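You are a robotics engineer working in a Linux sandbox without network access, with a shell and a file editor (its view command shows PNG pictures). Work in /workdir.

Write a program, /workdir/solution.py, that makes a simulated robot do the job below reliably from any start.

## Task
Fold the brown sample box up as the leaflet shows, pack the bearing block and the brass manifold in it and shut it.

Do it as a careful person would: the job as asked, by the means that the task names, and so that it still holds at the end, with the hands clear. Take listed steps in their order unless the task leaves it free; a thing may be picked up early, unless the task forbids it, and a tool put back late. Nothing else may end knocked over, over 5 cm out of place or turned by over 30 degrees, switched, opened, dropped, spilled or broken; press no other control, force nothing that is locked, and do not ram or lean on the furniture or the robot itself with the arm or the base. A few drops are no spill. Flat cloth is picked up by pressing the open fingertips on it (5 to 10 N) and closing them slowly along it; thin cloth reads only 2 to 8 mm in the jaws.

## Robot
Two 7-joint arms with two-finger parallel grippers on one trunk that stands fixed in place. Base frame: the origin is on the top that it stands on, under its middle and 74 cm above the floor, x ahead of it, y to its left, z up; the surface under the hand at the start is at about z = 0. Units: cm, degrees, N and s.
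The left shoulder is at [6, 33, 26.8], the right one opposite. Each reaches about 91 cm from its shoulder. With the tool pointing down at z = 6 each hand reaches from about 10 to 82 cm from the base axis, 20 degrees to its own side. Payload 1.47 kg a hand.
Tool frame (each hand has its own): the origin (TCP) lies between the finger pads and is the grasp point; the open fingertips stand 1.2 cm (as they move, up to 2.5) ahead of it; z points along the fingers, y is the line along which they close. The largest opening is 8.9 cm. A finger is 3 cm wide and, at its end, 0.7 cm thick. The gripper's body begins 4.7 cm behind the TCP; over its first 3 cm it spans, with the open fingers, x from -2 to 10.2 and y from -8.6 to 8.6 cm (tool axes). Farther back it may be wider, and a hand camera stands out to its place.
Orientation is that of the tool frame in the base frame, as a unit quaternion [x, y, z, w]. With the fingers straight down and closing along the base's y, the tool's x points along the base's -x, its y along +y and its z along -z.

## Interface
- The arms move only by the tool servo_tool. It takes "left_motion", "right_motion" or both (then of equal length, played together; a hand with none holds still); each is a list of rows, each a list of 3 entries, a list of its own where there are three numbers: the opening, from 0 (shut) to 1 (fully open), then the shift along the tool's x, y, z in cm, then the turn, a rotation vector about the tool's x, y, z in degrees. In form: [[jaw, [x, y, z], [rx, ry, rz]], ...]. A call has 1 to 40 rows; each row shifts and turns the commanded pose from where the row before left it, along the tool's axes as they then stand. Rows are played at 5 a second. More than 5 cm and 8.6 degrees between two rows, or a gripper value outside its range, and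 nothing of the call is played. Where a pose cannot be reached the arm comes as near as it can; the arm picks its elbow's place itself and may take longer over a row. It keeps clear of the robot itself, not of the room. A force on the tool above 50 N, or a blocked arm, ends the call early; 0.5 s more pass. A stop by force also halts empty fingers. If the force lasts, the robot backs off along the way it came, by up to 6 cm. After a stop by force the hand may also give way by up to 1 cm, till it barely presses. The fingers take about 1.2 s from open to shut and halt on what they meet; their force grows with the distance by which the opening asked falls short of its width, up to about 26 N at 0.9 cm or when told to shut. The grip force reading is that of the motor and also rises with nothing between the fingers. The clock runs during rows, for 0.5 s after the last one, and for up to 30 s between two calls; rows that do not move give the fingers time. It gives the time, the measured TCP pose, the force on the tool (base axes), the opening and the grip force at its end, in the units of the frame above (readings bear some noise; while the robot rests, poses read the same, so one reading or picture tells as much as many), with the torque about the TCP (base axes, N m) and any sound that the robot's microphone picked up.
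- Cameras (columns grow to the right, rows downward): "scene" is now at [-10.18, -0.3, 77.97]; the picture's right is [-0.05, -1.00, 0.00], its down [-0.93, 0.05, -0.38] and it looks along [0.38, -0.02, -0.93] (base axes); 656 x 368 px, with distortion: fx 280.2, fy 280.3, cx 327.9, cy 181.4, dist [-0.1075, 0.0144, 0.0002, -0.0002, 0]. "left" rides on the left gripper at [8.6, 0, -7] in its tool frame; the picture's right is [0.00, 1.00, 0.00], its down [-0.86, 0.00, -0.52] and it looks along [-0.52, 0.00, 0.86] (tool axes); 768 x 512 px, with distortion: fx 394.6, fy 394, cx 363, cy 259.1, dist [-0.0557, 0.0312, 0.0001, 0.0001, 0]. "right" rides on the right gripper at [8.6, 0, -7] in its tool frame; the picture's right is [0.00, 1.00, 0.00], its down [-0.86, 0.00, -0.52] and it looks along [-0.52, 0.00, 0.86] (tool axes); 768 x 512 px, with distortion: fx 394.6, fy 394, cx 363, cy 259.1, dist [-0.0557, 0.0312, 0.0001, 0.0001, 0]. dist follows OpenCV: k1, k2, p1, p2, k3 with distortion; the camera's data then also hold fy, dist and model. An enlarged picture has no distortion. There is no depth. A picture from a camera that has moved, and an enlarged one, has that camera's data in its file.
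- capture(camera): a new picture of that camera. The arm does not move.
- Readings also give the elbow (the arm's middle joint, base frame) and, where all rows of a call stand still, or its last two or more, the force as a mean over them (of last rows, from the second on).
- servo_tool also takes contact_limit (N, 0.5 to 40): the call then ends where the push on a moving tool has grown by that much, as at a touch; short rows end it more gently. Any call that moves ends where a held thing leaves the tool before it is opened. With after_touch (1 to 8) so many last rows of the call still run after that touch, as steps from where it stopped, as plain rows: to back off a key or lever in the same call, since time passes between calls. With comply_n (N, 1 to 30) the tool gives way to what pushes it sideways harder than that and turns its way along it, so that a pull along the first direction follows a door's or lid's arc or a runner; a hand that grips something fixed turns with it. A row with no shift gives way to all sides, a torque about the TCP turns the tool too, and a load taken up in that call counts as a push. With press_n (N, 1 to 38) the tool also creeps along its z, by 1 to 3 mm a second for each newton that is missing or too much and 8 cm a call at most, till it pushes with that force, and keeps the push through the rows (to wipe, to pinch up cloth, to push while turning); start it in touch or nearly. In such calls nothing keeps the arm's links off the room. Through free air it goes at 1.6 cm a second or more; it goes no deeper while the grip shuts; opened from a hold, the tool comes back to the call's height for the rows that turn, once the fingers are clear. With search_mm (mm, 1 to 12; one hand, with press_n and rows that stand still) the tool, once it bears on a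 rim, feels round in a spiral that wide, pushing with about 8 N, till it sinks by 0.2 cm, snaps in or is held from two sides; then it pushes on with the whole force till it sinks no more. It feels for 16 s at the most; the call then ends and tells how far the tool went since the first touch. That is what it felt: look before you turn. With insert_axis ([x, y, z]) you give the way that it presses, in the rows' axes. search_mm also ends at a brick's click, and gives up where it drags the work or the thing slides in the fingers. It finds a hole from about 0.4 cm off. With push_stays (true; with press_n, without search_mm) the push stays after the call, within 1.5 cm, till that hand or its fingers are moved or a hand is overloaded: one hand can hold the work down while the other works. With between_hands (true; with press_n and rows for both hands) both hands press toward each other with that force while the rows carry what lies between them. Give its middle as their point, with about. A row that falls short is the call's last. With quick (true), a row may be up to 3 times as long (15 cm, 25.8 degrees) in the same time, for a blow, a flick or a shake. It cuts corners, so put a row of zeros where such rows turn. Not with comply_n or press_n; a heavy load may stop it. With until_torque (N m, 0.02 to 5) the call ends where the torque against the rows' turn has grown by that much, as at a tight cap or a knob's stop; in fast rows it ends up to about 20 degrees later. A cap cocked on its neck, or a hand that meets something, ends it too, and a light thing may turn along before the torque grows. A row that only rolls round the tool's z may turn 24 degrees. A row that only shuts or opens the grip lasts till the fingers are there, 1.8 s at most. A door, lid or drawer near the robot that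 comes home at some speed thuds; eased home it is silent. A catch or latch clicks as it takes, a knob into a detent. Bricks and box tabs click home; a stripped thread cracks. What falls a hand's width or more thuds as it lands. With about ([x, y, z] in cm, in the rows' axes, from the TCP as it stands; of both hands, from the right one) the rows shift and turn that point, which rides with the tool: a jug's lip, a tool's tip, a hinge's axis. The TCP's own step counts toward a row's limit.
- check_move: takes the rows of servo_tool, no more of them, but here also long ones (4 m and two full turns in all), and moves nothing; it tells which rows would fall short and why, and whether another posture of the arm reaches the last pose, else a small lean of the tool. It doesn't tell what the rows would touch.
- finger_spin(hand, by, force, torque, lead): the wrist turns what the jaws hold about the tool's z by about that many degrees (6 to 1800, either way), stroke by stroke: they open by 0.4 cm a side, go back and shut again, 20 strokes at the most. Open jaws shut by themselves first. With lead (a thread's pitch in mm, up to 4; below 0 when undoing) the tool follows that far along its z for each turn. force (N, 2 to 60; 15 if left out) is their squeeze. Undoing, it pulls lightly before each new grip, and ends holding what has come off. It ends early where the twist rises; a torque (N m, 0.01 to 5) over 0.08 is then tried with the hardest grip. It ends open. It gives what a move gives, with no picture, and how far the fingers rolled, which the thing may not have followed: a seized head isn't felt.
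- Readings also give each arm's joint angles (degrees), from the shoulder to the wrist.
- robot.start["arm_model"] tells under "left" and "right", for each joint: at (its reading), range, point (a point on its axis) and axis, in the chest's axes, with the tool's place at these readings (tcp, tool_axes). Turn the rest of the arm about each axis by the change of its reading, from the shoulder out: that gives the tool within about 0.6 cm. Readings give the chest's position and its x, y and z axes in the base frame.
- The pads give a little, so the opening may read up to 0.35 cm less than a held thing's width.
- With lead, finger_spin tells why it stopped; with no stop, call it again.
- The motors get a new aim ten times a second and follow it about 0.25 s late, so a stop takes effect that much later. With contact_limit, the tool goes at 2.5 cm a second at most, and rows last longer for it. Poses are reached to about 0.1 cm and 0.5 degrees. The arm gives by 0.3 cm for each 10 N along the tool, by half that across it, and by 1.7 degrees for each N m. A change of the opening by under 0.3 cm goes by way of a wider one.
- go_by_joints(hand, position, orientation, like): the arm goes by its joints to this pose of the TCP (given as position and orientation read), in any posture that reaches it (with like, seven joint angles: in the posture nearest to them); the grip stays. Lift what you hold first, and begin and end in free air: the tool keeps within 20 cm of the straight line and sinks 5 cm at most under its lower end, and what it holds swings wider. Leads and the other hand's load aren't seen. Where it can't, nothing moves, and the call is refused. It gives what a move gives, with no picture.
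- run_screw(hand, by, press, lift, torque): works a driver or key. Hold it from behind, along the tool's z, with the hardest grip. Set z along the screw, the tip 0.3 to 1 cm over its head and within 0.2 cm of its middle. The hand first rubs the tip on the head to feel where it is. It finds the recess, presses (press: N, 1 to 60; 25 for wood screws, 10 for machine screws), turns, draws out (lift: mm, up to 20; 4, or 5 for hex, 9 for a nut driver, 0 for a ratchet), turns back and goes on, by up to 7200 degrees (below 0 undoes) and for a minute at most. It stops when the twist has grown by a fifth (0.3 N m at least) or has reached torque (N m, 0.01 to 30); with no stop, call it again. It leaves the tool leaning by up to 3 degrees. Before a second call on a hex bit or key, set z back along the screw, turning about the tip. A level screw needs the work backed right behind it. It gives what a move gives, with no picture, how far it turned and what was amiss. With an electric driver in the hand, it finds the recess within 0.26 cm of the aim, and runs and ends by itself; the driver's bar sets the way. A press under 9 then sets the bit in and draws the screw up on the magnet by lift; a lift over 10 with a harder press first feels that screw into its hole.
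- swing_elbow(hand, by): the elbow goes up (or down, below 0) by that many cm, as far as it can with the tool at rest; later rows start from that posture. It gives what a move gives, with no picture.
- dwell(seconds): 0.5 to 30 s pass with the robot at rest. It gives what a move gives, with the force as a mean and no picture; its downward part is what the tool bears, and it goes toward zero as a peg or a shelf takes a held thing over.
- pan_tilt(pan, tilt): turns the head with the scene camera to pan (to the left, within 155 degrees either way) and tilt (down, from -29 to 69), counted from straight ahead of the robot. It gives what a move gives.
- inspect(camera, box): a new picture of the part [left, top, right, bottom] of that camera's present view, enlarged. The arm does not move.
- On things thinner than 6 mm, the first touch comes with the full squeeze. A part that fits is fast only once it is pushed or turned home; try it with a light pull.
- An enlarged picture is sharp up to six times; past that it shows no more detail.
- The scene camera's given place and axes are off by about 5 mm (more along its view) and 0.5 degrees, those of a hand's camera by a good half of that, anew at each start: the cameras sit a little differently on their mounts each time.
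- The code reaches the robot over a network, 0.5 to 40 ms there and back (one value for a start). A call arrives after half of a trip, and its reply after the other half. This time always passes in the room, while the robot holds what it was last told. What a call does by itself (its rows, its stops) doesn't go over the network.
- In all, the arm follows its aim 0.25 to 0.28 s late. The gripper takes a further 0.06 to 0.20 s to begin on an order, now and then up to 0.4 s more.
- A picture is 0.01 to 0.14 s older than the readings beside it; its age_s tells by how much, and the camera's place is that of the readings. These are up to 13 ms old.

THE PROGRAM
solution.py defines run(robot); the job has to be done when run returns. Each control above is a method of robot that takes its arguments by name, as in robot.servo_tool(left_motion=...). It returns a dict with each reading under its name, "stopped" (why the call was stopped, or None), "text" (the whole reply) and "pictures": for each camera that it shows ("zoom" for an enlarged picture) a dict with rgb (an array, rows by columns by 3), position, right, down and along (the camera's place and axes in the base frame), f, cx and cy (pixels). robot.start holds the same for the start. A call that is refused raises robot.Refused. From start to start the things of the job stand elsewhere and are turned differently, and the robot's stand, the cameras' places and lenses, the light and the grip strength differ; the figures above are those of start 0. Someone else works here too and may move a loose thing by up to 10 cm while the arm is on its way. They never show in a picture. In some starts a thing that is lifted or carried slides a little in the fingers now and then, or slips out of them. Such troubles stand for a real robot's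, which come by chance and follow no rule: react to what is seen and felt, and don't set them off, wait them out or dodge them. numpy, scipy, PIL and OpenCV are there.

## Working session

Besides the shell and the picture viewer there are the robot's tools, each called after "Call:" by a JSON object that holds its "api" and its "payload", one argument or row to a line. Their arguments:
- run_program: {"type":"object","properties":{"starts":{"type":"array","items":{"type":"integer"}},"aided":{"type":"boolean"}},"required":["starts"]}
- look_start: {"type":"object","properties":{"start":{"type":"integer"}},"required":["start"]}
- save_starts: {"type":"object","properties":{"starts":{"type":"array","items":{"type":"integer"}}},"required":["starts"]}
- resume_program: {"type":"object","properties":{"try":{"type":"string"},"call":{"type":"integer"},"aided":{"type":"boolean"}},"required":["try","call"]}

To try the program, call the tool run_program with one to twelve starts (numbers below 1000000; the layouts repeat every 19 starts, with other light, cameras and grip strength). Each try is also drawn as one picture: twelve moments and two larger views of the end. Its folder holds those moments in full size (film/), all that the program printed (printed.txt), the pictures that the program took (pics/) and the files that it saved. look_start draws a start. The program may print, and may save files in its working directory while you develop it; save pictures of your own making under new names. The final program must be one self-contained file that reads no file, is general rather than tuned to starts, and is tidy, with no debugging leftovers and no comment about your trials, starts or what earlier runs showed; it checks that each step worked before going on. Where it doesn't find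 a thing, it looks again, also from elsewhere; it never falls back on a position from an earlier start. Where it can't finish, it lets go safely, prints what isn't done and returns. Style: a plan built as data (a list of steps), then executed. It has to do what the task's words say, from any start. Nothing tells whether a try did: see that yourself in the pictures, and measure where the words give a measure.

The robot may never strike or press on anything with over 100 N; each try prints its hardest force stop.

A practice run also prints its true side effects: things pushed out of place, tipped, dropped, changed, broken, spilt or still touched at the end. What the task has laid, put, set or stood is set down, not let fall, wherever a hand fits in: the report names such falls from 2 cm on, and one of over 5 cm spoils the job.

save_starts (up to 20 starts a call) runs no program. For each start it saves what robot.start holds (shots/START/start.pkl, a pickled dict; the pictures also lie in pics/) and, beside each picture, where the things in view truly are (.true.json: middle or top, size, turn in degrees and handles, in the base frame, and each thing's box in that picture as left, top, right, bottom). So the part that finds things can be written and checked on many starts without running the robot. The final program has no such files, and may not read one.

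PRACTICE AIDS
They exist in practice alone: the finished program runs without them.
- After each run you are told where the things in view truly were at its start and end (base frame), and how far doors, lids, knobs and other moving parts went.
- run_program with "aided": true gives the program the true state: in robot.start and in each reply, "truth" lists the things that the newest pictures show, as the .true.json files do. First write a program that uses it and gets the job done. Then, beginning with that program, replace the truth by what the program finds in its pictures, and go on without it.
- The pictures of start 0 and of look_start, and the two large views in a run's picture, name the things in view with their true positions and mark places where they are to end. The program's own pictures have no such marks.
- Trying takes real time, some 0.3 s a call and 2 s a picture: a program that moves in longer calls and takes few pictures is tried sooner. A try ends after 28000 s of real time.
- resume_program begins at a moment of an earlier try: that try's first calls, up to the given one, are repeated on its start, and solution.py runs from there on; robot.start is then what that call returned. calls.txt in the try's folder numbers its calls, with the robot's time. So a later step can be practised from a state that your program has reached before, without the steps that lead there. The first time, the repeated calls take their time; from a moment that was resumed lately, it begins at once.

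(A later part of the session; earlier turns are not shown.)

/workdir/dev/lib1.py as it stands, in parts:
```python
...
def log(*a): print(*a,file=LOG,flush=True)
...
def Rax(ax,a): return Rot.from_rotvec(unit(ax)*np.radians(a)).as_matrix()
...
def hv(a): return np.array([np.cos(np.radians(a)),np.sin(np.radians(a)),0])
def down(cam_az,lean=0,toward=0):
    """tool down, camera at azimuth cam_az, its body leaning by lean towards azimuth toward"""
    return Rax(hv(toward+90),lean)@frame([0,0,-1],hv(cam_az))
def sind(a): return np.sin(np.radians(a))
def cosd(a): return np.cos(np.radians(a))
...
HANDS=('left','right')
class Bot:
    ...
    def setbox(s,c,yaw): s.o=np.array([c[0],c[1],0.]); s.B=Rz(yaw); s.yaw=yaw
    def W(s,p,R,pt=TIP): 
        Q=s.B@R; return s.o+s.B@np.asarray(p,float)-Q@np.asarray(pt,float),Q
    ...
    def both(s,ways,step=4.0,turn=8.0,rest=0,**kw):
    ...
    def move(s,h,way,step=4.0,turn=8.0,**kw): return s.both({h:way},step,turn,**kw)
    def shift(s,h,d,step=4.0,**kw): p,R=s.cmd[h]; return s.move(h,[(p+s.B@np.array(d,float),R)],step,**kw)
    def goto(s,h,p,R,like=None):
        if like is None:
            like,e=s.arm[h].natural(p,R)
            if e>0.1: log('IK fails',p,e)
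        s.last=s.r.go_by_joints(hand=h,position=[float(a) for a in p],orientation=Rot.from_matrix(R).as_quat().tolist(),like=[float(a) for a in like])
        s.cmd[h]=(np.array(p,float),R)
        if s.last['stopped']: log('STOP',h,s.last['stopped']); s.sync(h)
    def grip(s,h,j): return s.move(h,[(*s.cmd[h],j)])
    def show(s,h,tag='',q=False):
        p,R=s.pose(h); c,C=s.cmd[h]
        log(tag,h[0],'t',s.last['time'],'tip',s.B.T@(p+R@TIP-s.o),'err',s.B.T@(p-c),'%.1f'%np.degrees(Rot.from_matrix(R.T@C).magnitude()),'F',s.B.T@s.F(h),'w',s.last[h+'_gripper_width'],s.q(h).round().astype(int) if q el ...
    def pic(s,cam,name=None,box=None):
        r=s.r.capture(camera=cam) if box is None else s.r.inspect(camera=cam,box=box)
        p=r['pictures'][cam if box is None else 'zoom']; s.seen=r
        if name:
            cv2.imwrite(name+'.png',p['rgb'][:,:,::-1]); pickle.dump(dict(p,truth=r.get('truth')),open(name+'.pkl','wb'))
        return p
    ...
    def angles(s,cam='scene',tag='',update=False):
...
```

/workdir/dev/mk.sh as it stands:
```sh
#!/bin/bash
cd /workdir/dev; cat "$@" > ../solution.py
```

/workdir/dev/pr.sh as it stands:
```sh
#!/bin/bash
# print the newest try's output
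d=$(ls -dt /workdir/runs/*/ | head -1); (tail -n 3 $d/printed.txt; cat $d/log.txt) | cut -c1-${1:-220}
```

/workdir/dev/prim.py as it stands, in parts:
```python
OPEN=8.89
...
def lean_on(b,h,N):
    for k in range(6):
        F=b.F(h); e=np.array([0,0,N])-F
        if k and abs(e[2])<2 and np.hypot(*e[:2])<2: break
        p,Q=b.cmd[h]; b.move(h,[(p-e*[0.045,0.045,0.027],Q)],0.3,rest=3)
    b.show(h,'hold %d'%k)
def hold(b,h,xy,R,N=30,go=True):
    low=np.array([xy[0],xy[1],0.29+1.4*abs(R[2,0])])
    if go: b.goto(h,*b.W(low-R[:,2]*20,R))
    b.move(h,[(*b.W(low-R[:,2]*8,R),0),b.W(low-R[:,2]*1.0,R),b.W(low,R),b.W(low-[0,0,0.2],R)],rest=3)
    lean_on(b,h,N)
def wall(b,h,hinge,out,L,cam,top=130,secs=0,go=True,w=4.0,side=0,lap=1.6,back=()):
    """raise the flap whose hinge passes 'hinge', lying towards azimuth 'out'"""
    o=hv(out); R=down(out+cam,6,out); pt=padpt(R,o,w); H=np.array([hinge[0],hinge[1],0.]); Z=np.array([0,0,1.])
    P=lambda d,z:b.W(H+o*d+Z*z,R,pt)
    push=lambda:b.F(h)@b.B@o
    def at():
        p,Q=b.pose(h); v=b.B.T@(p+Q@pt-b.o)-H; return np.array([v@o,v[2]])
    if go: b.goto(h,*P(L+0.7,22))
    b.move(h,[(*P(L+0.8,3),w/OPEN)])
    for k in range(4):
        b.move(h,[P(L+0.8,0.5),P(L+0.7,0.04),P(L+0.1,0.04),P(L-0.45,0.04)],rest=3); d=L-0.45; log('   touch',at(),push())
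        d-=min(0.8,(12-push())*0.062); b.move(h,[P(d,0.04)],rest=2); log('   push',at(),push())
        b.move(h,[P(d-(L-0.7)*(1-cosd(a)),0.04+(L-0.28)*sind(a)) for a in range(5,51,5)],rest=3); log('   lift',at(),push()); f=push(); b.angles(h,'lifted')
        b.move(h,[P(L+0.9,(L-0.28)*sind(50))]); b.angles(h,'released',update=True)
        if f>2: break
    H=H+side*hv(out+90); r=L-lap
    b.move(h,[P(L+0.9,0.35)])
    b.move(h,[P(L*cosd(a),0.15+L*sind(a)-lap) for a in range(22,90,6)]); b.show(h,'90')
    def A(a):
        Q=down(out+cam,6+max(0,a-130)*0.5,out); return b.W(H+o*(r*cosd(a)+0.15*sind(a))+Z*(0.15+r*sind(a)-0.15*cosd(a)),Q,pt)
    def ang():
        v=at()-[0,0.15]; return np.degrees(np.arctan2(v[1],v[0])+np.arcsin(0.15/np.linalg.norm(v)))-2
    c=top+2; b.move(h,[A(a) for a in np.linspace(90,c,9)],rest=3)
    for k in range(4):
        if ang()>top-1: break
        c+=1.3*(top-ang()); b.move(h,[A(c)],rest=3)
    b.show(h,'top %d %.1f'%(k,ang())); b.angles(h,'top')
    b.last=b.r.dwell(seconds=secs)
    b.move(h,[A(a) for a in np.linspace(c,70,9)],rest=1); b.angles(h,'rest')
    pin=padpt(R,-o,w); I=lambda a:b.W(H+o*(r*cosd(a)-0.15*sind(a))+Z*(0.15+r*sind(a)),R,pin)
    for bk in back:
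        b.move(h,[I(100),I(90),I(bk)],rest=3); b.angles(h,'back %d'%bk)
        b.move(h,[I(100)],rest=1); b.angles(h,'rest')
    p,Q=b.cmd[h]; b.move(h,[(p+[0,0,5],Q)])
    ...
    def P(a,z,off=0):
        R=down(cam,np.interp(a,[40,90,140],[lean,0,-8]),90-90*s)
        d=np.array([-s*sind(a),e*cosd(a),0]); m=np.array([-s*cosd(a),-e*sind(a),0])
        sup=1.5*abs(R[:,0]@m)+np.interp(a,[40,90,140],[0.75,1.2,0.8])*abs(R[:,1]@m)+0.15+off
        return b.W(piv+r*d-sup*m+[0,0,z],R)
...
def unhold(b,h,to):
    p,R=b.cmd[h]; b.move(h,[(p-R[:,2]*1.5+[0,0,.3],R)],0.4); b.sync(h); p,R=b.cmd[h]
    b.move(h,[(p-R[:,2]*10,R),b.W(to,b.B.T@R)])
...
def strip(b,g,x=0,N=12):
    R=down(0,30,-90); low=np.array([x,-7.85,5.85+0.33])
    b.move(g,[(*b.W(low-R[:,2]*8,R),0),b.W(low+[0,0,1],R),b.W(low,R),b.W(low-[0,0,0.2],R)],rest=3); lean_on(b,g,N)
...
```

Call:
{"api": "resume_program", "payload": {
  "try": "048_start13",
  "call": 326,
  "aided": true
}}

```text
start 13: the program ran to its end; ended at 507 s after 28 calls; force stops 0; side effects: sb box roll is still touched; sb box lid is still touched; picture: runs/049_start13/film.png
truly, at the start (base frame, cm): brown sample box middle [15.6, -2.5, 0.2], turned 7.0 degrees; bearing block middle [56.1, -35.2, 0.9], turned -60.0 degrees; brown sample box inside top [15.6, -2.4, 0.3], turned 7.0 degrees; brass manifold middle [26.1, 29.0, 0.9], turned -147.0 degrees; leaflet middle [44.9, 3.0, 13.3], turned -92.0 degrees; brown sample box right back ear middle [25.6, 9.5, 0.2], turned to 0.0 degrees (shut 90.0, open 0.0); stapler arm middle [39.5, -30.9, 4.1], turned to -0.0 degrees (shut 0.0, open 9.0); brown sample box right side middle [26.9, -1.1, 0.2], turned to -0.0 degrees (shut 90.0, open 0.0); brown sample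 box right front ear middle [28.2, -11.8, 0.2], turned to -0.0 degrees (shut 90.0, open 0.0); brown sample box right lid wing middle [23.1, 20.2, 0.2], turned to 0.0 degrees (shut 90.0, open 0.0); stapler middle [39.5, -31.0, 1.6], turned 77.0 degrees; brown sample box back wall middle [14.2, 8.3, 0.2], turned to -0.0 degrees (shut 90.0, open 0.0); brown sample box inner wall middle [17.7, -19.5, 0.2], turned to -0.0 degrees (shut 90.0, open 0.0); brown sample box wall top middle [17.3, -16.5, 0.2], turned to -0.0 degrees (shut 90.0, open 0.0); brown sample box front wall middle [16.9, -13.4, 0.2], turned to -0.0 degrees (shut 90.0, open 0.0); brown sample box lid middle [12.9, 18.6, 0.2], turned to 0.0 degrees (shut 90.0, open 0.0)
truly, at the end (base frame, cm): brown sample box middle [27.2, -16.1, 0.2], turned 0.0 degrees; bearing block middle [56.1, -35.2, 0.9], turned -60.0 degrees; brown sample box wall top middle [27.2, -23.9, 5.7], turned to 87.6 degrees (shut 90.0, open 0.0); brown sample box lid flap middle [27.2, -22.6, 7.0], turned to 98.6 degrees (shut 90.0, open 0.0); brown sample box lid middle [27.1, -15.0, 7.5], turned to 79.5 degrees (shut 90.0, open 0.0); brown sample box front wall middle [27.2, -24.2, 2.9], turned to 89.5 degrees (shut 90.0, open 0.0); brown sample box inner wall middle [27.2, -23.5, 3.0], turned to 91.6 degrees (shut 90.0, open 0.0); brown sample box right front ear middle [33.0, -23.9, 2.9], turned to 89.6 degrees (shut 90.0, open 0.0); brown sample box left lid wing middle [19.0, -15.9, 5.5], turned to 90.4 degrees (shut 90.0, open 0.0); brown sample box right lid wing middle [35.3, -15.8, 5.5], turned to 92.2 degrees (shut 90.0, open 0.0); brown sample box left side middle [18.5, -16.1, 2.9], turned to 89.2 degrees (shut 90.0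, open 0.0); brown sample box right side middle [35.8, -16.0, 2.9], turned to 89.2 degrees (shut 90.0, open 0.0); brown sample box back wall middle [27.1, -7.7, 2.9], turned to 86.6 degrees (shut 90.0, open 0.0); stapler arm middle [39.5, -30.9, 4.1], turned to -0.0 degrees (shut 0.0, open 9.0); stapler middle [39.5, -31.0, 1.6], turned 77.0 degrees; leaflet middle [54.1, 2.6, 13.3], turned -91.0 degrees
truly, parts that move: brown sample box right back ear turns from 90 (shut) to 0 (open) degrees: 0 at the start, 0 to 90 on the way, 90 at the end; stapler arm turns from 0 (shut) to 9 (open) degrees: -0 at the start, -0 to -0 on the way, -0 at the end; brown sample box right side turns from 90 (shut) to 0 (open) degrees: -0 at the start, -0 to 89.2 on the way, 89.2 at the end; brown sample box right front ear turns from 90 (shut) to 0 (open) degrees: -0 at the start, -0 to 90.6 on the way, 89.6 at the end; brown sample box right lid wing turns from 90 (shut) to 0 (open) degrees: 0 at the start, 0 to 92.3 on the way, 92.2 at the end; brown sample box back wall turns from 90 (shut) to 0 (open) degrees: -0 at the start, -1.1 to 90.5 on the way, 86.6 at the end; brown sample box inner wall turns from 90 (shut) to 0 (open) degrees: -0 at the start, -0 to 93.5 on the way, 91.6 at the end; brown sample box wall top turns from 90 (shut) to 0 (open) degrees: -0 at the start, -0 to 87.7 on the way, 87.6 at the end
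```

```bash
cd /workdir/dev; ./pr.sh 170
```

```text
  [1]  ([27.0, -16.2, 0.2], 1.0, 0) wt=86.3 fw=90.4 iw=92.9 rfe=90.6 lf=83.7 rs=89.1 ls=89.1 l=11.8 llw=90.4 rlw=92.2 rbe=88.1
horn r t 477.7 tip [-0.04 -8.64  5.5 ] err [-0.05 -0.08  0.14] 0.3 F [-1.81 -0.57  5.7 ] w 0.0 [ 44 -57 -64 177 -41  47 117]
under l t 479.0 tip [ 0.01 26.3   2.71] err [0.01 0.01 0.21] 0.2 F [-0.  -0.2 -0.1] w 0.01 
up l t 483.5 tip [-0.02  9.69 19.18] err [-0.02  0.04  0.1 ] 0.2 F [ 0.62  0.99 -0.4 ] w 0.01 
 r t 483.5 tip [ 0.02 -8.64  5.49] err [ 0.01 -0.08  0.13] 0.3 F [-0.14 -2.1   4.9 ] w 0.0 
  [3]  ([27.1, -15.6, 0.9], 1.0, 5) fw=90 l=32.5 rfe=89.7 bw=61.1
  [4] back ([27.1, -16.0, 0.2], 0.0, 0) l=27.1 fw=89.5 lf=85.8 bw=33.7
up l t 489.0 tip [ 0.01  4.58 14.86] err [ 0.01 -0.06  0.31] 0.3 F [0.6  0.19 0.1 ] w 0.01 
  [5]  ([27.1, -16.0, 0.2], 0.0, 1) l=27.6 bw=87.8
157 l t 491.6 tip [-0.02 -1.62 10.37] err [-0.02  0.07  0.32] 0.2 F [0.32 0.89 0.8 ] w 0.01 
 r t 491.6 tip [ 0.02 -8.62  5.52] err [ 0.02 -0.06  0.15] 0.3 F [ 0.18 -1.1   5.9 ] w 0.0 
  [7]  ([27.1, -16.0, 0.2], 0.0, 0) lf=87.9 l=64.9 bw=90.5
 l t 493.6 tip [ 0.01 -1.48 10.29] err [0.01 0.22 0.24] 0.2 F [-0.12  4.8   1.  ] w 0.01 
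 r t 493.6 tip [ 0.03 -8.68  5.77] err [ 0.05 -0.02  0.27] 1.1 F [-1.96 -3.27  8.2 ] w 0.0 
  [8]  ([27.1, -16.0, 0.2], 0.0, 0) lf=96.7 lbe=90
163 l t 495.4 tip [ 0.25 -2.12  9.89] err [0.24 0.45 0.68] 1.7 F [-2.75 14.15  8.1 ] w 0.01 
  [9]  ([27.1, -16.0, 0.4], 0.0, 2) lf=98.3 wt=86.8 l=68.5 iw=92.4 rbe=90
None
170 l t 497.1 tip [ 0.52 -2.5   9.02] err [0.51 0.7  0.96] 2.8 F [-1.51 22.33 14.7 ] w 0.01 
  [10]  ([27.2, -16.1, 0.5], 0.0, 2) wt=87.7 l=73.9 iw=91.6
None
176 l t 500.6 tip [ 0.   -3.4   7.15] err [ 0.01 -0.07  0.26] 0.1 F [-0.01 -0.3   1.1 ] w 0.01 
  [11]  ([27.2, -16.1, 0.2], 0.0, 0) l=83.5
None
181 l t 502.4 tip [ 0.   -3.42  6.22] err [0.01 0.02 0.29] 0.1 F [-0.89  0.52  0.8 ] w 0.01 
  [12]  ([27.2, -16.1, 0.2], 0.0, 0) l=88.4
None
press l t 505.4 tip [-0.02 -3.39  5.93] err [-0.01  0.04  0.3 ] 0.1 F [-0.18  0.9   1.3 ] w 0.01 
  [13]  ([27.2, -16.1, 0.2], 0.0, 0) l=89.9
None
  [14]  ([27.2, -16.1, 0.2], 0.0, 0) l=79.5 bw=86.6
```

```bash
cd /workdir/dev
cat > e16.py <<'EOF'
def under(b,H,R0,ph,lap,lam):
    u=np.array([cosd(ph),sind(ph)]); m=np.array([-sind(ph),cosd(ph)])
    up=np.array([sind(lam),cosd(lam)]); n=np.array([-cosd(lam),sind(lam)])
    s=np.linspace(0,4.6,47); P=s[:,None]*up+np.interp(s,[0,1.15],[0.65,1.2])[:,None]*n
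    off=(P@m)[P@u<=lap].max()
    t=np.array(H)+(R0-lap)*u-(off+0.15)*m
    return b.W([0,t[0],t[1]],down(0,lam,90))
def lidframe(b,cam):
    T=b.angles(cam); yaw=T['box']['yaw'] if 'box' in T else b.yaw; c=np.array(T['box lid']['centre']); log(T['box lid'],T.get('box'))
    b.setbox(c-21.1*hv(yaw+90),yaw)
def run(robot):
    b=Bot(robot); g='right'; h='left'; b.angles(g,update=True)
    R=down(0); b.move(g,[(*b.W([0,-7.8,8],R),3/OPEN),b.W([0,-7.8,3],R)]); b.grip(g,0)
    unhold(b,h,[0,14,14]); b.move(g,[b.W([0,-7.8,3.1],R),b.W([0,-20,3.1],R)],1.5); b.angles(h+' '+g,update=True)
    b.move(h,[b.W([0,37,14],down(0,30,90)),b.W([0,37,2],down(0,50,90))])
    def T(a): Q=Rax([1,0,0],a); return b.W(np.array([0,-8.3,0])+Q@np.array([0,0.5,3.1]),Q@R)
    b.move(g,[T(a) for a in (4,8,12)],rest=2); b.show(g,'tilt'); b.angles(h+' scene')
    b.move(h,[b.W([0,30,2],down(0,50,90))]); b.move(g,[T(a) for a in (8,4,0)],rest=1); b.angles(h)
    U=lambda ph:under(b,(8.15,0.15),25.25,ph,np.interp(ph,[12,90],[3.4,1.5]),np.interp(ph,[12,90],[50,20]))
    b.move(h,[U(a) for a in np.linspace(13,55,9)],rest=1); b.show(h,55); b.angles(h)
    b.move(h,[U(a) for a in np.linspace(60,103,9)],rest=6); b.show(h,103); b.angles(h+' scene')
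    b.move(h,[U(a) for a in np.linspace(95,40,8)]+[b.W([4,40,16],down(45,20,90))]); 
    b.grip(g,3/OPEN); b.grip(g,3/OPEN); b.shift(g,[0,0,14]); TT=b.angles(g+' scene',update=True)
    bw=TT['box back wall']['now']; l=TT['box lid']['now']; v=5.55*hv(bw)[:2]+5.3*hv(bw+l)[:2]; r=np.linalg.norm(v); a0=np.degrees(np.arctan2(v[1],v[0])); log(bw,l,r,a0)
    Rh=down(0,15,-90); A=lambda a:b.W([0,8.15+r*cosd(a)-0.6*sind(a),0.4+r*sind(a)],Rh)
    b.move(g,[(*b.W([0,8,18],Rh),0),A(a0+12)]); b.move(g,[A(a) for a in np.linspace(a0,2,10)],rest=2); b.show(g,'rock'); lidframe(b,h+' scene')
    b.move(g,[b.W([0,19,1.2],Rh)]); hold(b,g,(0,19),Rh,go=False); lidframe(b,h)
    b.move(h,[b.W([8,36,14],down(90,6,0))])
    wall(b,h,(8.2,23.5),0,4.45,90,top=153,secs=6,go=False,lap=1.3,upd=lidframe)
    b.move(h,[b.W([6,34,12],down(90)),b.W([-12,34,12],down(90,6,180))]); lean_on(b,g,30)
    wall(b,h,(-8.2,23.5),180,4.45,-90,top=153,secs=6,go=False,lap=1.3,upd=lidframe)
    b.move(h,[b.W([-4,36,12],down(45)),b.W([0,36,9],down(0,6,90))]); lean_on(b,g,30)
    wall(b,h,(0,28.9),90,4.5,-90,top=95,secs=1,go=False,lap=1.3,upd=lidframe)
    b.move(h,[b.W([0,40,16],down(0,6,90))]); b.angles(h+' scene')
EOF
sed -i "s/side=0,lap=1.6,back=()):/side=0,lap=1.6,back=(),upd=None):/; s/b.move(h,\[P(L+0.9,(L-0.28)\*sind(50))\]); b.angles(h,'released',update=True)/b.move(h,[P(L+0.9,(L-0.28)*sind(50))]); upd(b,h) if upd else b.angles(h,'released',update=True)/; s/b.move(h,\[A(a) for a in np.linspace(c,70,9)\],rest=1)/b.move(h,[A(a) for a in np.linspace(c,top*0.6-18,9)],rest=1)/" prim.py
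./mk.sh lib1.py kin0.py prim.py e16.py
```

```text
(no output)
```

Call:
{"api": "resume_program", "payload": {
  "try": "041_start13",
  "call": 228,
  "aided": true
}}

```text
start 13: the program crashed; ended at 343 s after 18 calls; force stops 0; side effects: sb box front is still touched; sb box inner is still touched; sb box flap is still touched; picture: runs/050_start13/film.png
truly, at the start (base frame, cm): brown sample box middle [15.6, -2.5, 0.2], turned 7.0 degrees; bearing block middle [56.1, -35.2, 0.9], turned -60.0 degrees; brown sample box inside top [15.6, -2.4, 0.3], turned 7.0 degrees; brass manifold middle [26.1, 29.0, 0.9], turned -147.0 degrees; leaflet middle [44.9, 3.0, 13.3], turned -92.0 degrees; brown sample box right back ear middle [25.6, 9.5, 0.2], turned to 0.0 degrees (shut 90.0, open 0.0); stapler arm middle [39.5, -30.9, 4.1], turned to -0.0 degrees (shut 0.0, open 9.0); brown sample box right side middle [26.9, -1.1, 0.2], turned to -0.0 degrees (shut 90.0, open 0.0); brown sample box right front ear middle [28.2, -11.8, 0.2], turned to -0.0 degrees (shut 90.0, open 0.0); brown sample box right lid wing middle [23.1, 20.2, 0.2], turned to 0.0 degrees (shut 90.0, open 0.0); stapler middle [39.5, -31.0, 1.6], turned 77.0 degrees; brown sample box back wall middle [14.2, 8.3, 0.2], turned to -0.0 degrees (shut 90.0, open 0.0); brown sample box inner wall middle [17.7, -19.5, 0.2], turned to -0.0 degrees (shut 90.0, open 0.0); brown sample box wall top middle [17.3, -16.5, 0.2], turned to -0.0 degrees (shut 90.0, open 0.0); brown sample box front wall middle [16.9, -13.4, 0.2], turned to -0.0 degrees (shut 90.0, open 0.0); brown sample box lid middle [12.9, 18.6, 0.2], turned to 0.0 degrees (shut 90.0, open 0.0)
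truly, at the end (base frame, cm): brown sample box middle [27.0, -15.4, 0.3], turned 1.0 degrees; bearing block middle [56.1, -35.2, 0.9], turned -60.0 degrees; brown sample box inside top [27.0, -15.3, 0.5], turned 1.0 degrees; brass manifold middle [27.0, 45.9, 0.9], turned -120.0 degrees; brown sample box wall top middle [27.1, -23.3, 5.8], turned to 86.0 degrees (shut 90.0, open 0.0); brown sample box lid flap middle [26.7, 13.9, 9.4], turned to 2.6 degrees (shut 90.0, open 0.0); brown sample box inner wall middle [27.0, -23.0, 3.1], turned to 94.5 degrees (shut 90.0, open 0.0); brown sample box front wall middle [27.1, -23.6, 3.0], turned to 90.3 degrees (shut 90.0, open 0.0); brown sample box right front ear middle [32.8, -23.2, 3.0], turned to 89.9 degrees (shut 90.0, open 0.0); brown sample box left front ear middle [21.3, -23.4, 3.0], turned to 89.9 degrees (shut 90.0, open 0.0); brown sample box lid middle [26.7, 5.0, 5.0], turned to 11.9 degrees (shut 90.0, open 0.0); brown sample box right side middle [35.7, -15.4, 3.1], turned to 89.1 degrees (shut 90.0, open 0.0); brown sample box left side middle [18.3, -15.6, 3.1], turned to 89.0 degrees (shut 90.0, open 0.0); stapler arm middle [39.5, -30.9, 4.1], turned to -0.0 degrees (shut 0.0, open 9.0); stapler middle [39.5, -31.0, 1.6], turned 77.0 degrees; brown sample box left lid wing middle [16.4, 5.2, 5.2], turned to 0.1 degrees (shut 90.0, open 0.0)
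truly, parts that move: brown sample box right back ear turns from 90 (shut) to 0 (open) degrees: 0 at the start, -26.5 to 151.3 on the way, 88.2 at the end; stapler arm turns from 0 (shut) to 9 (open) degrees: -0 at the start, -0 to -0 on the way, -0 at the end; brown sample box right side turns from 90 (shut) to 0 (open) degrees: -0 at the start, -0 to 145.9 on the way, 89.1 at the end; brown sample box right front ear turns from 90 (shut) to 0 (open) degrees: -0 at the start, -26.6 to 151.3 on the way, 89.9 at the end; brown sample box right lid wing turns from 90 (shut) to 0 (open) degrees: 0 at the start, 0 to 0.1 on the way, 0 at the end; brown sample box back wall turns from 90 (shut) to 0 (open) degrees: -0 at the start, -0.8 to 1.8 on the way, 0 at the end; brown sample box inner wall turns from 90 (shut) to 0 (open) degrees: -0 at the start, -0 to 109.9 on the way, 94.5 at the end; brown sample box wall top turns from 90 (shut) to 0 (open) degrees: -0 at the start, -0 to 98 on the way, 86 at the end
Traceback (most recent call last):
  File "solution.py", line 371, in run
    b.move(h,[U(a) for a in np.linspace(13,55,9)],rest=1); b.show(h,55); b.angles(h)
    ~~~~~~^^^^^^^^^^^^^^^^^^^^^^^^^^^^^^^^^^^^^^^^^^^^^^^
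  File "solution.py", line 68, in move
    def move(s,h,way,step=4.0,turn=8.0,**kw): return s.both({h:way},step,turn,**kw)
                                                     ~~~~~~^^^^^^^^^^^^^^^^^^^^^^^^
  File "solution.py", line 61, in both
    s.angles(' '.join(list(rows)+['scene'])); raise RuntimeError('abort')
                                              ^^^^^^^^^^^^^^^^^^^^^^^^^^^
RuntimeError: abort
```

```bash
cd /workdir/dev; ./pr.sh 200
```

```text
    s.angles(' '.join(list(rows)+['scene'])); raise RuntimeError('abort')
                                              ^^^^^^^^^^^^^^^^^^^^^^^^^^^
RuntimeError: abort
  [1]  ([26.9, -3.2, 0.2], 1.0, 0) rbe=88.2 wt=86.2 lbe=90 iw=93 fw=89.5 lfe=89.6 rfe=89.6 rs=89.1 ls=89.1
  [3]  ([27.0, -15.4, 0.2], 1.0, 0) iw=94.3
tilt r t 337.8 tip [-0.07 -8.52  3.09] err [-0.06 -0.05 -0.04] 0.5 F [-0.4  -0.09 -0.5 ] w 0.98 
  [5]  ([26.9, -15.7, 1.9], 1.0, 11) l=-0.8
  [6]  ([27.0, -15.6, 0.2], 1.0, 0) fw=90 lf=1.5 l=9.3
   >> left hand out of reach, approached as far as the arm can: row 4 (row 4: the arm would meet the robot's body; short by 2.3 cm and 2.0 degrees)
ABORT l t 342.8 tip [-0.08 29.51  6.66] err [0. 0. 0.] 0.0 F [-0.28  1.31  0.3 ] w 0.0 [ -1 -28  15 176  77  52 -49]
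  [8]  ([27.0, -15.4, 0.3], 1.0, 1) lf=2.6 l=11.9
```

```bash
cd /workdir/dev; cat t.py | head -60; python3 - <<'EOF'
import json,glob
for n in range(19):
    T={}
    for f in sorted(glob.glob('/workdir/shots/%d/pics/*.true.json'%n)):
        for t in json.load(open(f))['things']: T[t['name']]=t
    s='%2d '%n
    for k in ('brown sample box','leaflet','stapler','bearing block','brass manifold','notebook'):
        t=T.get(k); s+= ('%s(%5.1f,%5.1f,%4d) '%(k.split()[-1][:4],*t['centre'][:2],t['yaw']) if t else ' '*23)
    s+=str([k for k in T if not k.startswith(('brown','leaflet','stapler','bearing','brass','notebook'))])
    print(s)
EOF
```

```text
from vis import *
import json
from scipy.optimize import least_squares
np.set_printoptions(precision=2,suppress=True,linewidth=160)
def truth(i):
    th={}
    for c in ['scene','left','right']:
        for t in json.load(open(f'../shots/{i}/pics/000_{c}.true.json'))['things']: th[t['name']]=t
    return th
ims=[]
for i in (0,1,2,3,4,5,6,7,8,9,10,11,12,13,14,15,16,17,18):
    p=pickle.load(open(f'../shots/{i}/start.pkl','rb'))['pictures']['scene']
    im=rect(p,(0,0),-90,(-75,85),(-25,80),2.1,0)
    def px(x,y): return (int((-y+75)*2.1),int((80-x)*2.1))
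    for n,t in truth(i).items():
        if 'size' in t and 'centre' in t:
            a=np.radians(t['yaw']); c=t['centre']; sx,sy=t['size'][:2]
            pts=[px(c[0]+u*sx/2*np.cos(a)-v*sy/2*np.sin(a),c[1]+u*sx/2*np.sin(a)+v*sy/2*np.cos(a)) for u,v in((1,1),(1,-1),(-1,-1),(-1,1))]
            cv2.polylines(im,[np.array(pts)],True,(0,255,255),1)
    for x in (0,20,40,60): cv2.line(im,px(x,75),px(x,68),(0,0,255))
    cv2.putText(im,str(i),(5,20),0,0.7,(0,255,255),2); ims.append(im)
ims.append(ims[0]*0)
cv2.imwrite('../v/a.png',np.vstack([np.hstack(ims[k:k+4]) for k in range(0,20,4)]))
 0 box(  4.8, 15.9,   2) leaf( 39.2, 28.6, -89) stap( 34.5,-11.0,  77) bloc( 50.9,-12.7, 148) mani( 23.6, 24.3,  85) note( 45.0, 71.0, -82) []
 1 box( -0.3,-16.4,  -9) leaf( 33.0, -0.2, -94) stap( 34.5,-36.0,  77) bloc( 50.4,-42.5,-180) mani( 28.7, 32.1,-148)                        []
 2 box(  9.0,-14.2,  -1) leaf( 47.7, -6.2, -98) stap( 39.5,-41.0,  77) bloc( 47.7,-43.6, -88) mani( 26.8, 21.1, 136)                        []
 3 box( -0.3,-15.6,   2) leaf( 33.6, -1.9, -84) stap( 34.5,-36.0,  77) bloc( 51.1,-35.3,   7) mani( 23.5, 31.8,-161)                        []
 4 box(  3.3,-16.3,  -6) leaf( 34.7,  4.6, -87) stap( 34.5,-36.0,  77) bloc( 53.3,-41.4, -67) mani( 23.4, 36.6,-153)                        []
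 5 box( 15.6, 13.8,  -7) leaf( 48.5, 16.0,-100) stap( 39.5,-16.0,  77) bloc( 28.4, -6.2, -58) mani( 22.0, 54.8, 104)                        []
 6 box( 24.7, 29.7, -36) leaf( 46.1,  9.1,-133)                        bloc( 36.7,-20.9,  55) mani( 58.8, 42.0, -41)                        []
 7 box( 23.6, 26.1, -63) leaf( 49.4,  8.5,-134) stap( 20.2,-14.5,  32) bloc( 25.4,-23.1,-111) mani( 55.4, 48.3,-168)                        []
 8 box( 16.5, -2.4,   7) leaf( 40.1, 11.9, -85) stap( 39.5,-21.0,  77) bloc( 57.7,-10.8,  13) mani( 24.2, 43.5, -47)                        []
 9 box( 16.6, 11.4,  17) leaf( 44.8, 20.0, -89) stap( 39.5,-16.0,  77) bloc( 55.8,-15.6, -57)                        note( 50.0, 66.0, -82) []
10 box( 15.3,-13.6,   2) leaf( 41.2,  0.6, -95) stap( 39.5,-31.0,  77)                        mani( 30.4, 34.0,  74)                        []
11 box(  1.8,-16.0,  -8) leaf( 39.3, -9.5, -93) stap( 34.5,-46.0,  77) bloc( 49.5,-56.1, -50) mani( 21.6, 24.5, -19)                        []
12 box(  1.7,-17.7,  -4) leaf( 39.3, -8.5, -86) stap( 39.5,-41.0,  77) bloc( 50.9,-42.0,-179) mani( 33.9, 26.1, -66)                        []
13 box( 15.6, -2.5,   7) leaf( 44.9,  3.0, -92) stap( 39.5,-31.0,  77) bloc( 56.1,-35.2, -60) mani( 26.1, 29.0,-147)                        []
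14 box(  9.9,-17.8,   3) leaf( 38.6, -6.1,-101) stap( 39.5,-41.0,  77)                        mani( 26.5, 24.6, -21)                        []
15 box(  3.9,-17.5,  -9) leaf( 35.3, -2.0, -90) stap( 34.5,-36.0,  77) bloc( 45.3,-34.5,  95) mani( 25.2, 30.1,-142)                        []
16 box(  5.1, 16.6,  -4) leaf( 30.7, 16.5, -95) stap( 34.5,-16.0,  77) bloc( 50.1, -0.6, 117) mani( 25.9, 45.7, -89)                        []
17 box(  6.0, 16.1,  15) leaf( 37.8, 18.4, -91) stap( 39.5,-16.0,  77) bloc( 50.4,-23.9,  51) mani( 25.4, 52.4, 128)                        []
18 box( 11.0,-16.6, -15) leaf( 45.6, -9.3, -95) stap( 39.5,-41.0,  77) bloc( 55.7,-48.2,-129) mani( 25.2, 18.3, 166)                        []
```

```bash
cd /workdir/dev; python3 t.py
```

```text
(no output)
```

View /workdir/v/a.png

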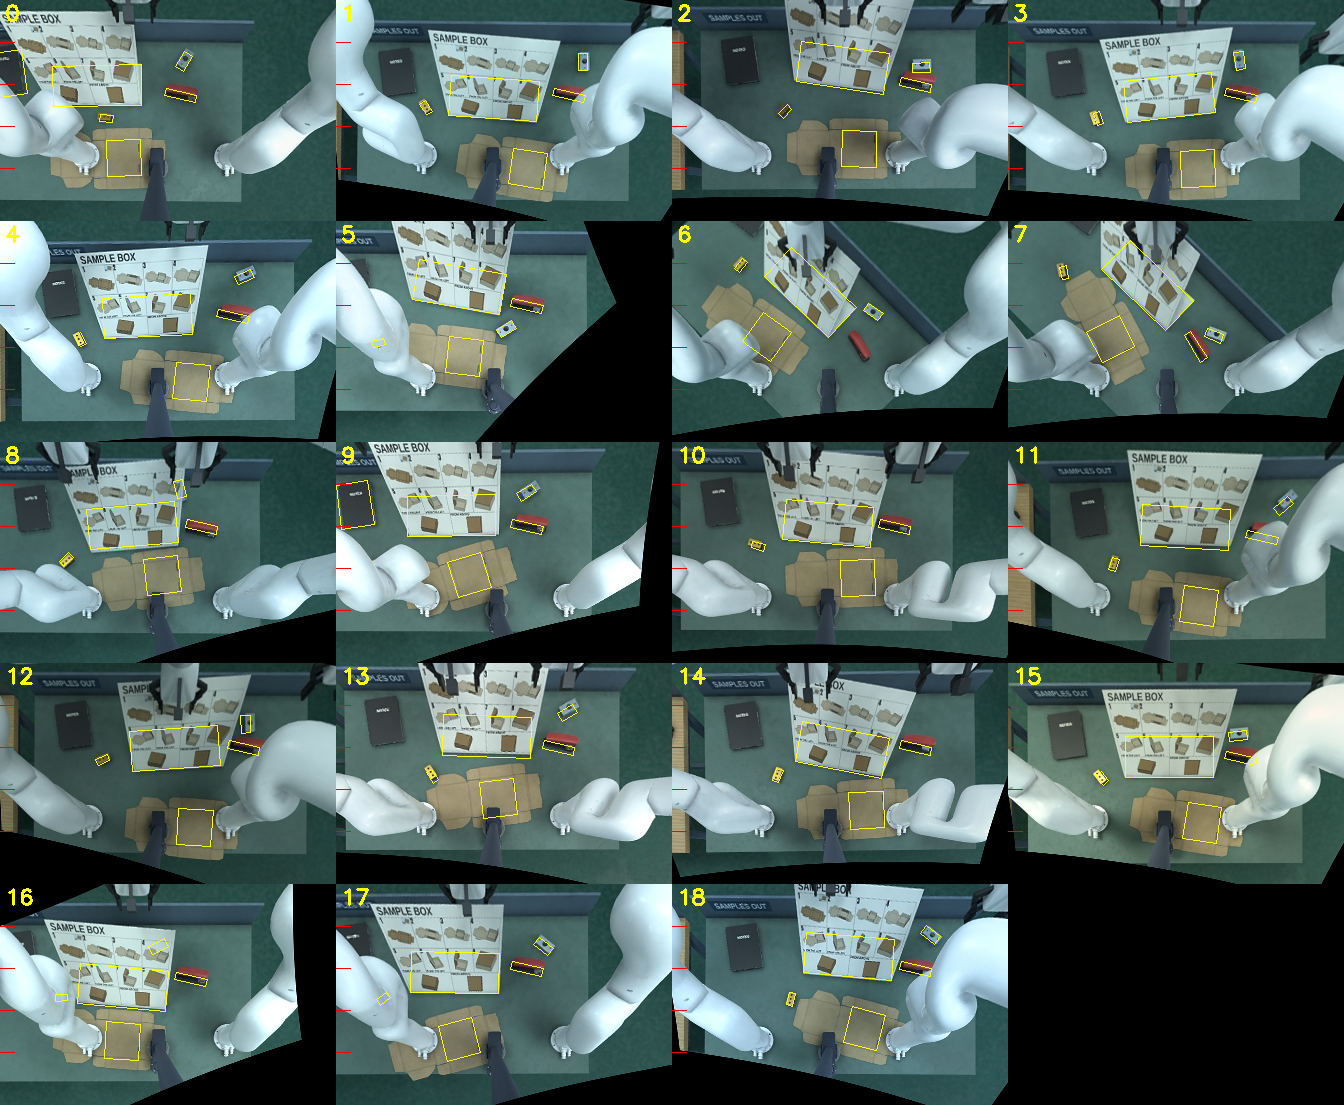

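```bash
cd /workdir/dev; python3 - <<'EOF'
import json,glob,pickle,numpy as np
S={}
for n in range(19):
    for f in sorted(glob.glob('/workdir/shots/%d/pics/*.true.json'%n)):
        for t in json.load(open(f))['things']: S.setdefault(t['name'],set()).add(tuple(t.get('size',())))
    s=pickle.load(open('/workdir/shots/%d/start.pkl'%n,'rb'))
    print(n,s['left_position'],s['right_position'],np.round(s['left_orientation'],2),np.round(s['right_orientation'],2),np.round(s['left_joint angles']).astype(int),np.round(s['right_joint angles']).astype(int),s['head pan, tilt'])
for k,v in S.items(): print(k,v)
print(s.keys()); print(s['arm_model'])
EOF
```

```text
0 [36.94, 52.36, 31.91] [38.64, 6.45, 31.79] [0. 1. 0. 0.] [0. 1. 0. 0.] [-48 -23  13 124   5  79 143] [  46    6    4   94    0   79 -129] [-3.0, 67.9]
1 [52.89, -2.49, 26.85] [41.0, -49.24, 27.45] [0. 1. 0. 0.] [0. 1. 0. 0.] [  25   23   15   81   -6   77 -139] [-68 -23  37 127  14  72 142] [-13.0, 66.7]
2 [38.93, -4.34, 31.41] [39.04, -40.97, 31.83] [0. 1. 0. 0.] [0. 1. 0. 0.] [  45    4    4   99    0   78 -131] [-46 -31  25 128  13  81 154] [-3.2, 63.7]
3 [38.86, -4.9, 31.88] [33.52, -51.71, 24.04] [0. 1. 0. 0.] [0. 1. 0. 0.] [  38    4   12   97   -1   79 -130] [-53 -29  16 141   8  67 138] [-8.5, 65.0]
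4 [45.41, -8.85, 26.34] [36.2, -53.71, 34.17] [0. 1. 0. 0.] [0. 1. 0. 0.] [  44   20    4   86   -1   75 -132] [-57 -23  18 120   7  82 139] [2.5, 69.4]
5 [6.86, 73.04, 26.28] [46.22, 2.56, 24.98] [0. 1. 0. 0.] [0. 1. 0. 0.] [-88 -14  -1 126   0  68  91] [  34   12    8   98   -2   70 -137] [47.8, 62.4]
6 [37.22, 52.15, 30.48] [38.64, 6.42, 24.61] [0. 1. 0. 0.] [0. 1. 0. 0.] [-41 -22   8 126   3  76 146] [  46    7    4  105   -1   68 -129] [4.9, 60.7]
7 [41.15, 49.12, 32.12] [39.04, 2.76, 27.26] [0. 1. 0. 0.] [0. 1. 0. 0.] [-36 -18   9 120   3  78 153] [  43    2    5  107    0   71 -133] [1.7, 61.5]
8 [39.14, 24.69, 29.74] [38.13, -8.86, 29.86] [0. 1. 0. 0.] [0. 1. 0. 0.] [  36  -28  -17  131   -8   76 -158] [  46  -15   -8  121   -2   74 -141] [18.3, 63.6]
9 [39.79, 41.74, 34.09] [46.26, 0.8, 26.89] [0. 1. 0. 0.] [0. 1. 0. 0.] [-35 -26  16 122   7  83 158] [  30   10   10   99   -2   72 -139] [15.6, 64.4]
10 [38.04, 9.29, 29.8] [39.69, -23.84, 27.66] [0. 1. 0. 0.] [0. 1. 0. 0.] [  44  -16   -6  122   -2   74 -142] [  75  -40  -46  132  -28   80 -138] [-0.8, 62.0]
11 [46.26, -1.67, 31.5] [39.9, -52.09, 30.85] [0. 1. 0. 0.] [0. 1. 0. 0.] [  31   10   11   90   -2   80 -138] [-60 -20  26 121   9  77 142] [-17.2, 65.7]
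12 [38.68, -6.03, 23.23] [37.56, -48.25, 29.68] [0. 1. 0. 0.] [0. 1. 0. 0.] [  44    7    6  107   -1   65 -129] [-61 -29  28 129  14  77 141] [-16.9, 65.6]
13 [38.0, 9.47, 30.32] [35.54, -16.41, 34.16] [0. 1. 0. 0.] [0. 1. 0. 0.] [  44  -16   -7  121   -2   75 -142] [  61  -30  -23  124  -12   84 -139] [-8.4, 62.7]
14 [38.76, 5.53, 28.61] [35.51, -29.67, 33.56] [0. 1. 0. 0.] [0. 1. 0. 0.] [  40  -10    0  118    0   72 -140] [  70  -53  -39  128  -30   96 -139] [2.5, 65.5]
15 [38.91, -4.52, 33.4] [39.43, -50.89, 24.93] [0. 1. 0. 0.] [0. 1. 0. 0.] [  44    4    6   95    0   81 -131] [-70 -23  37 132  15  68 139] [-10.0, 67.4]
16 [6.84, 73.03, 31.82] [45.51, 8.38, 23.97] [0. 1. 0. 0.] [0. 1. 0. 0.] [-85 -15  -4 118  -1  77  92] [  43   20    4   90   -1   71 -133] [23.0, 67.9]
17 [6.82, 73.03, 29.4] [45.56, 8.13, 23.38] [0. 1. 0. 0.] [0. 1. 0. 0.] [-88 -15  -1 122   0  73  91] [  41   19    6   91   -2   70 -132] [16.3, 67.7]
18 [46.27, -1.0, 29.36] [40.42, -49.74, 26.06] [0. 1. 0. 0.] [0. 1. 0. 0.] [  30   10   11   95   -2   76 -138] [-69 -23  38 129  15  70 141] [-13.5, 62.9]
brown sample box {(17.3, 16.3, 0.3)}
bearing block {(8.4, 4.4, 1.7)}
brown sample box inside {(14.6, 12.6)}
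brass manifold {(6.0, 3.2, 1.7)}
leaflet {(42.0, 19.3, 26.5)}
stapler arm {()}
stapler {(15.0, 3.8, 3.2)}
notebook {(15.5, 21.0, 1.3)}
brown sample box right front ear {()}
brown sample box right side {()}
brown sample box right lid wing {()}
brown sample box right back ear {()}
brown sample box back wall {()}
brown sample box lid {()}
brown sample box inner wall {()}
brown sample box front wall {()}
brown sample box lid flap {()}
brown sample box wall top {()}
brown sample box left lid wing {()}
brown sample box left back ear {()}
dict_keys(['stopped', 'text', 'time', 'left_position', 'left_orientation', 'left_contact_force', 'left_moment', 'left_gripper_width', 'left_grasp_force', 'left_joint angles', 'left_elbow', 'right_position', 'right_orientation', 'right_contact_force', 'right_moment', 'right_gripper_width', 'right_grasp_force', 'right_joint angles', 'right_elbow', 'chest position', 'chest axes', 'head pan, tilt', 'pictures', 'arm_model'])
{'left': {'at': [30.35, 9.61, 10.83, 94.61, -1.86, 75.95, -138.51], 'range': [[-175.0, 175.0], [-116.0, 118.0], [-175.0, 175.0], [-3.0, 181.0], [-175.0, 175.0], [-95.0, 178.0], [-175.0, 175.0]], 'point': [[6.0, 33.0, 0.0], [6.0, 33.0, 0.0], [10.22, 30.53, 28.89], [14.11, 27.11, 28.03], [40.58, 4.04, 27.23], [40.58, 4.04, 27.23], [46.27, -1.0, 17.53]], 'axis': [[0.0, 0.0, -1.0], [0.5053, 0.8629, 0.0], [-0.1441, 0.0844, -0.986], [0.6562, 0.7539, -0.0314], [-0.7267, 0.6426, 0.2427], [0.6625, 0.7491, 0.0], [0.0, 0.0, 1.0]], 'slides': [False, False, False, False, False, False, False], 'tcp': [46.27, -1.0, 2.55], 'tool_axes': [[-1.0, 0.0, 0.0], [0.0, 1.0, 0.0], [0.0, 0.0, -1.0]]}, 'right': {'at': [-69.35, -23.3, 37.8, 129.29, 14.94, 70.13, 140.94], 'range': [[-175.0, 175.0], [-116.0, 118.0], [-175.0, 175.0], [-3.0, 181.0], [-175.0, 175.0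], [-95.0, 178.0], [-175.0, 175.0]], 'point': [[6.0, -33.0, 0.0], [6.0, -33.0, 0.0], [1.91, -22.16, 26.91], [6.27, -24.59, 28.56], [34.51, -44.94, 23.96], [34.51, -44.94, 23.96], [40.42, -49.73, 14.26]], 'axis': [[0.0, 0.0, 1.0], [0.9358, 0.3526, 0.0], [-0.1395, 0.3701, 0.9185], [0.5409, 0.8054, -0.2424], [0.7303, -0.5927, -0.3398], [0.6302, 0.7765, 0.0001], [0.0001, 0.0, -1.0]], 'slides': [False, False, False, False, False, False, False], 'tcp': [40.42, -49.73, -0.72], 'tool_axes': [[-1.0, 0.0, -0.0001], [0.0, 1.0, 0.0], [0.0001, 0.0, -1.0]]}}
```

```bash
cd /workdir; python3 - <<'EOF'
import cv2,numpy as np
ims=[cv2.imread(f'shots/{i}/pics/000_scene.png') for i in (6,7,5,12)]
cv2.imwrite('v/a.png',np.vstack([np.hstack(ims[:2]),np.hstack(ims[2:])]))
EOF
```

```text
(no output)
```

View /workdir/v/a.png

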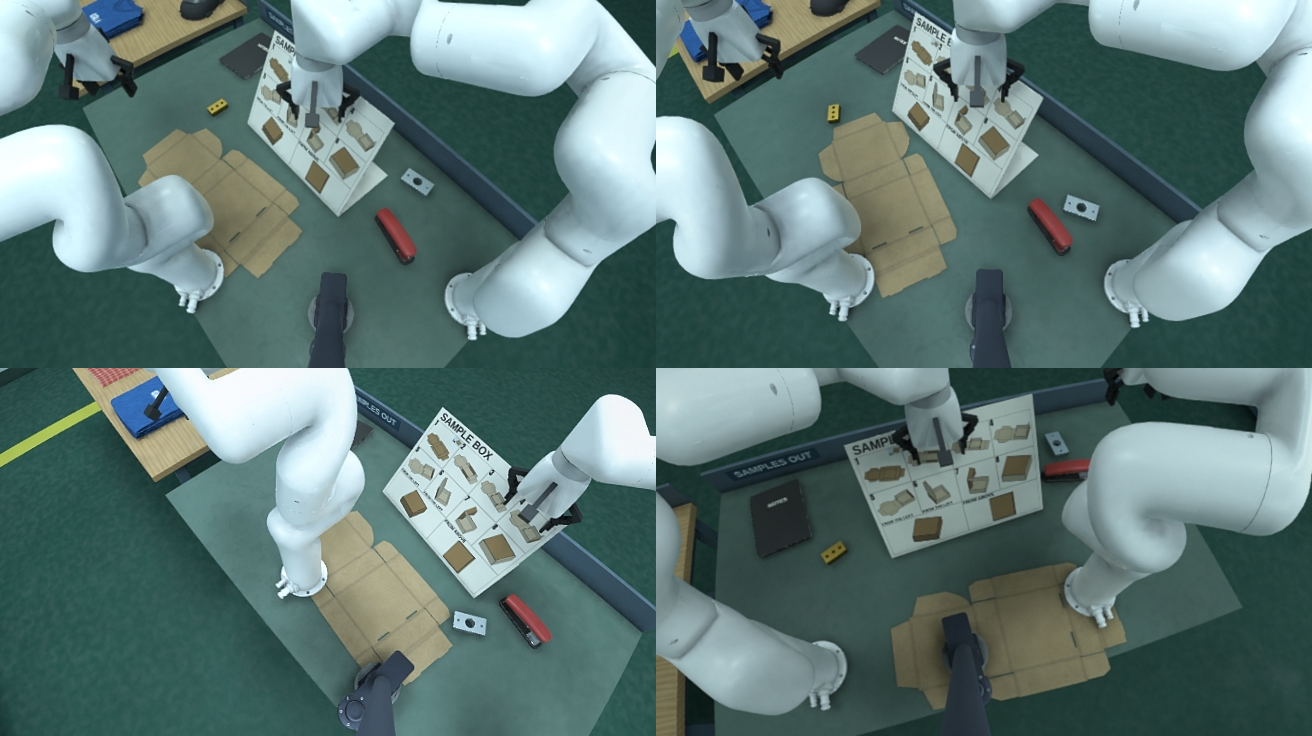

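```bash
cd /workdir/dev; cat > e17.py <<'EOF'
def run(robot):
    b=Bot(robot); t0=time.time(); log('wall',t0)
    b.both({h:[(np.r_[b.cmd[h][0][:2],38],b.cmd[h][1])] for h in HANDS})
    log('rise',b.last['time'],time.time()-t0)
    order=sorted(HANDS,key=lambda h:-abs(b.cmd[h][0][1]))
    for h in order:
        s=1 if h=='left' else -1
        b.goto(h,np.array([14,58*s,38]),down(150*s)); b.show(h,'park',True)
    b.last=robot.pan_tilt(pan=0,tilt=66); log('pan',b.last['time'],time.time()-t0,b.last['pictures'].keys())
    for c in ('scene','left','right'): b.pic(c,'a_'+c); log(c,b.seen['time'],time.time()-t0)
    for h,s in (('right',-1),('left',1)):
        b.goto(h,np.array([44,26*s,38]),down(0)@Rax([0,1,0],20)); b.show(h,'far',True); b.pic(h,'b_'+h)
    log('end',b.last['time'],time.time()-t0,time.time())
EOF
./mk.sh lib1.py kin0.py prim.py e17.py
```

```text
(no output)
```

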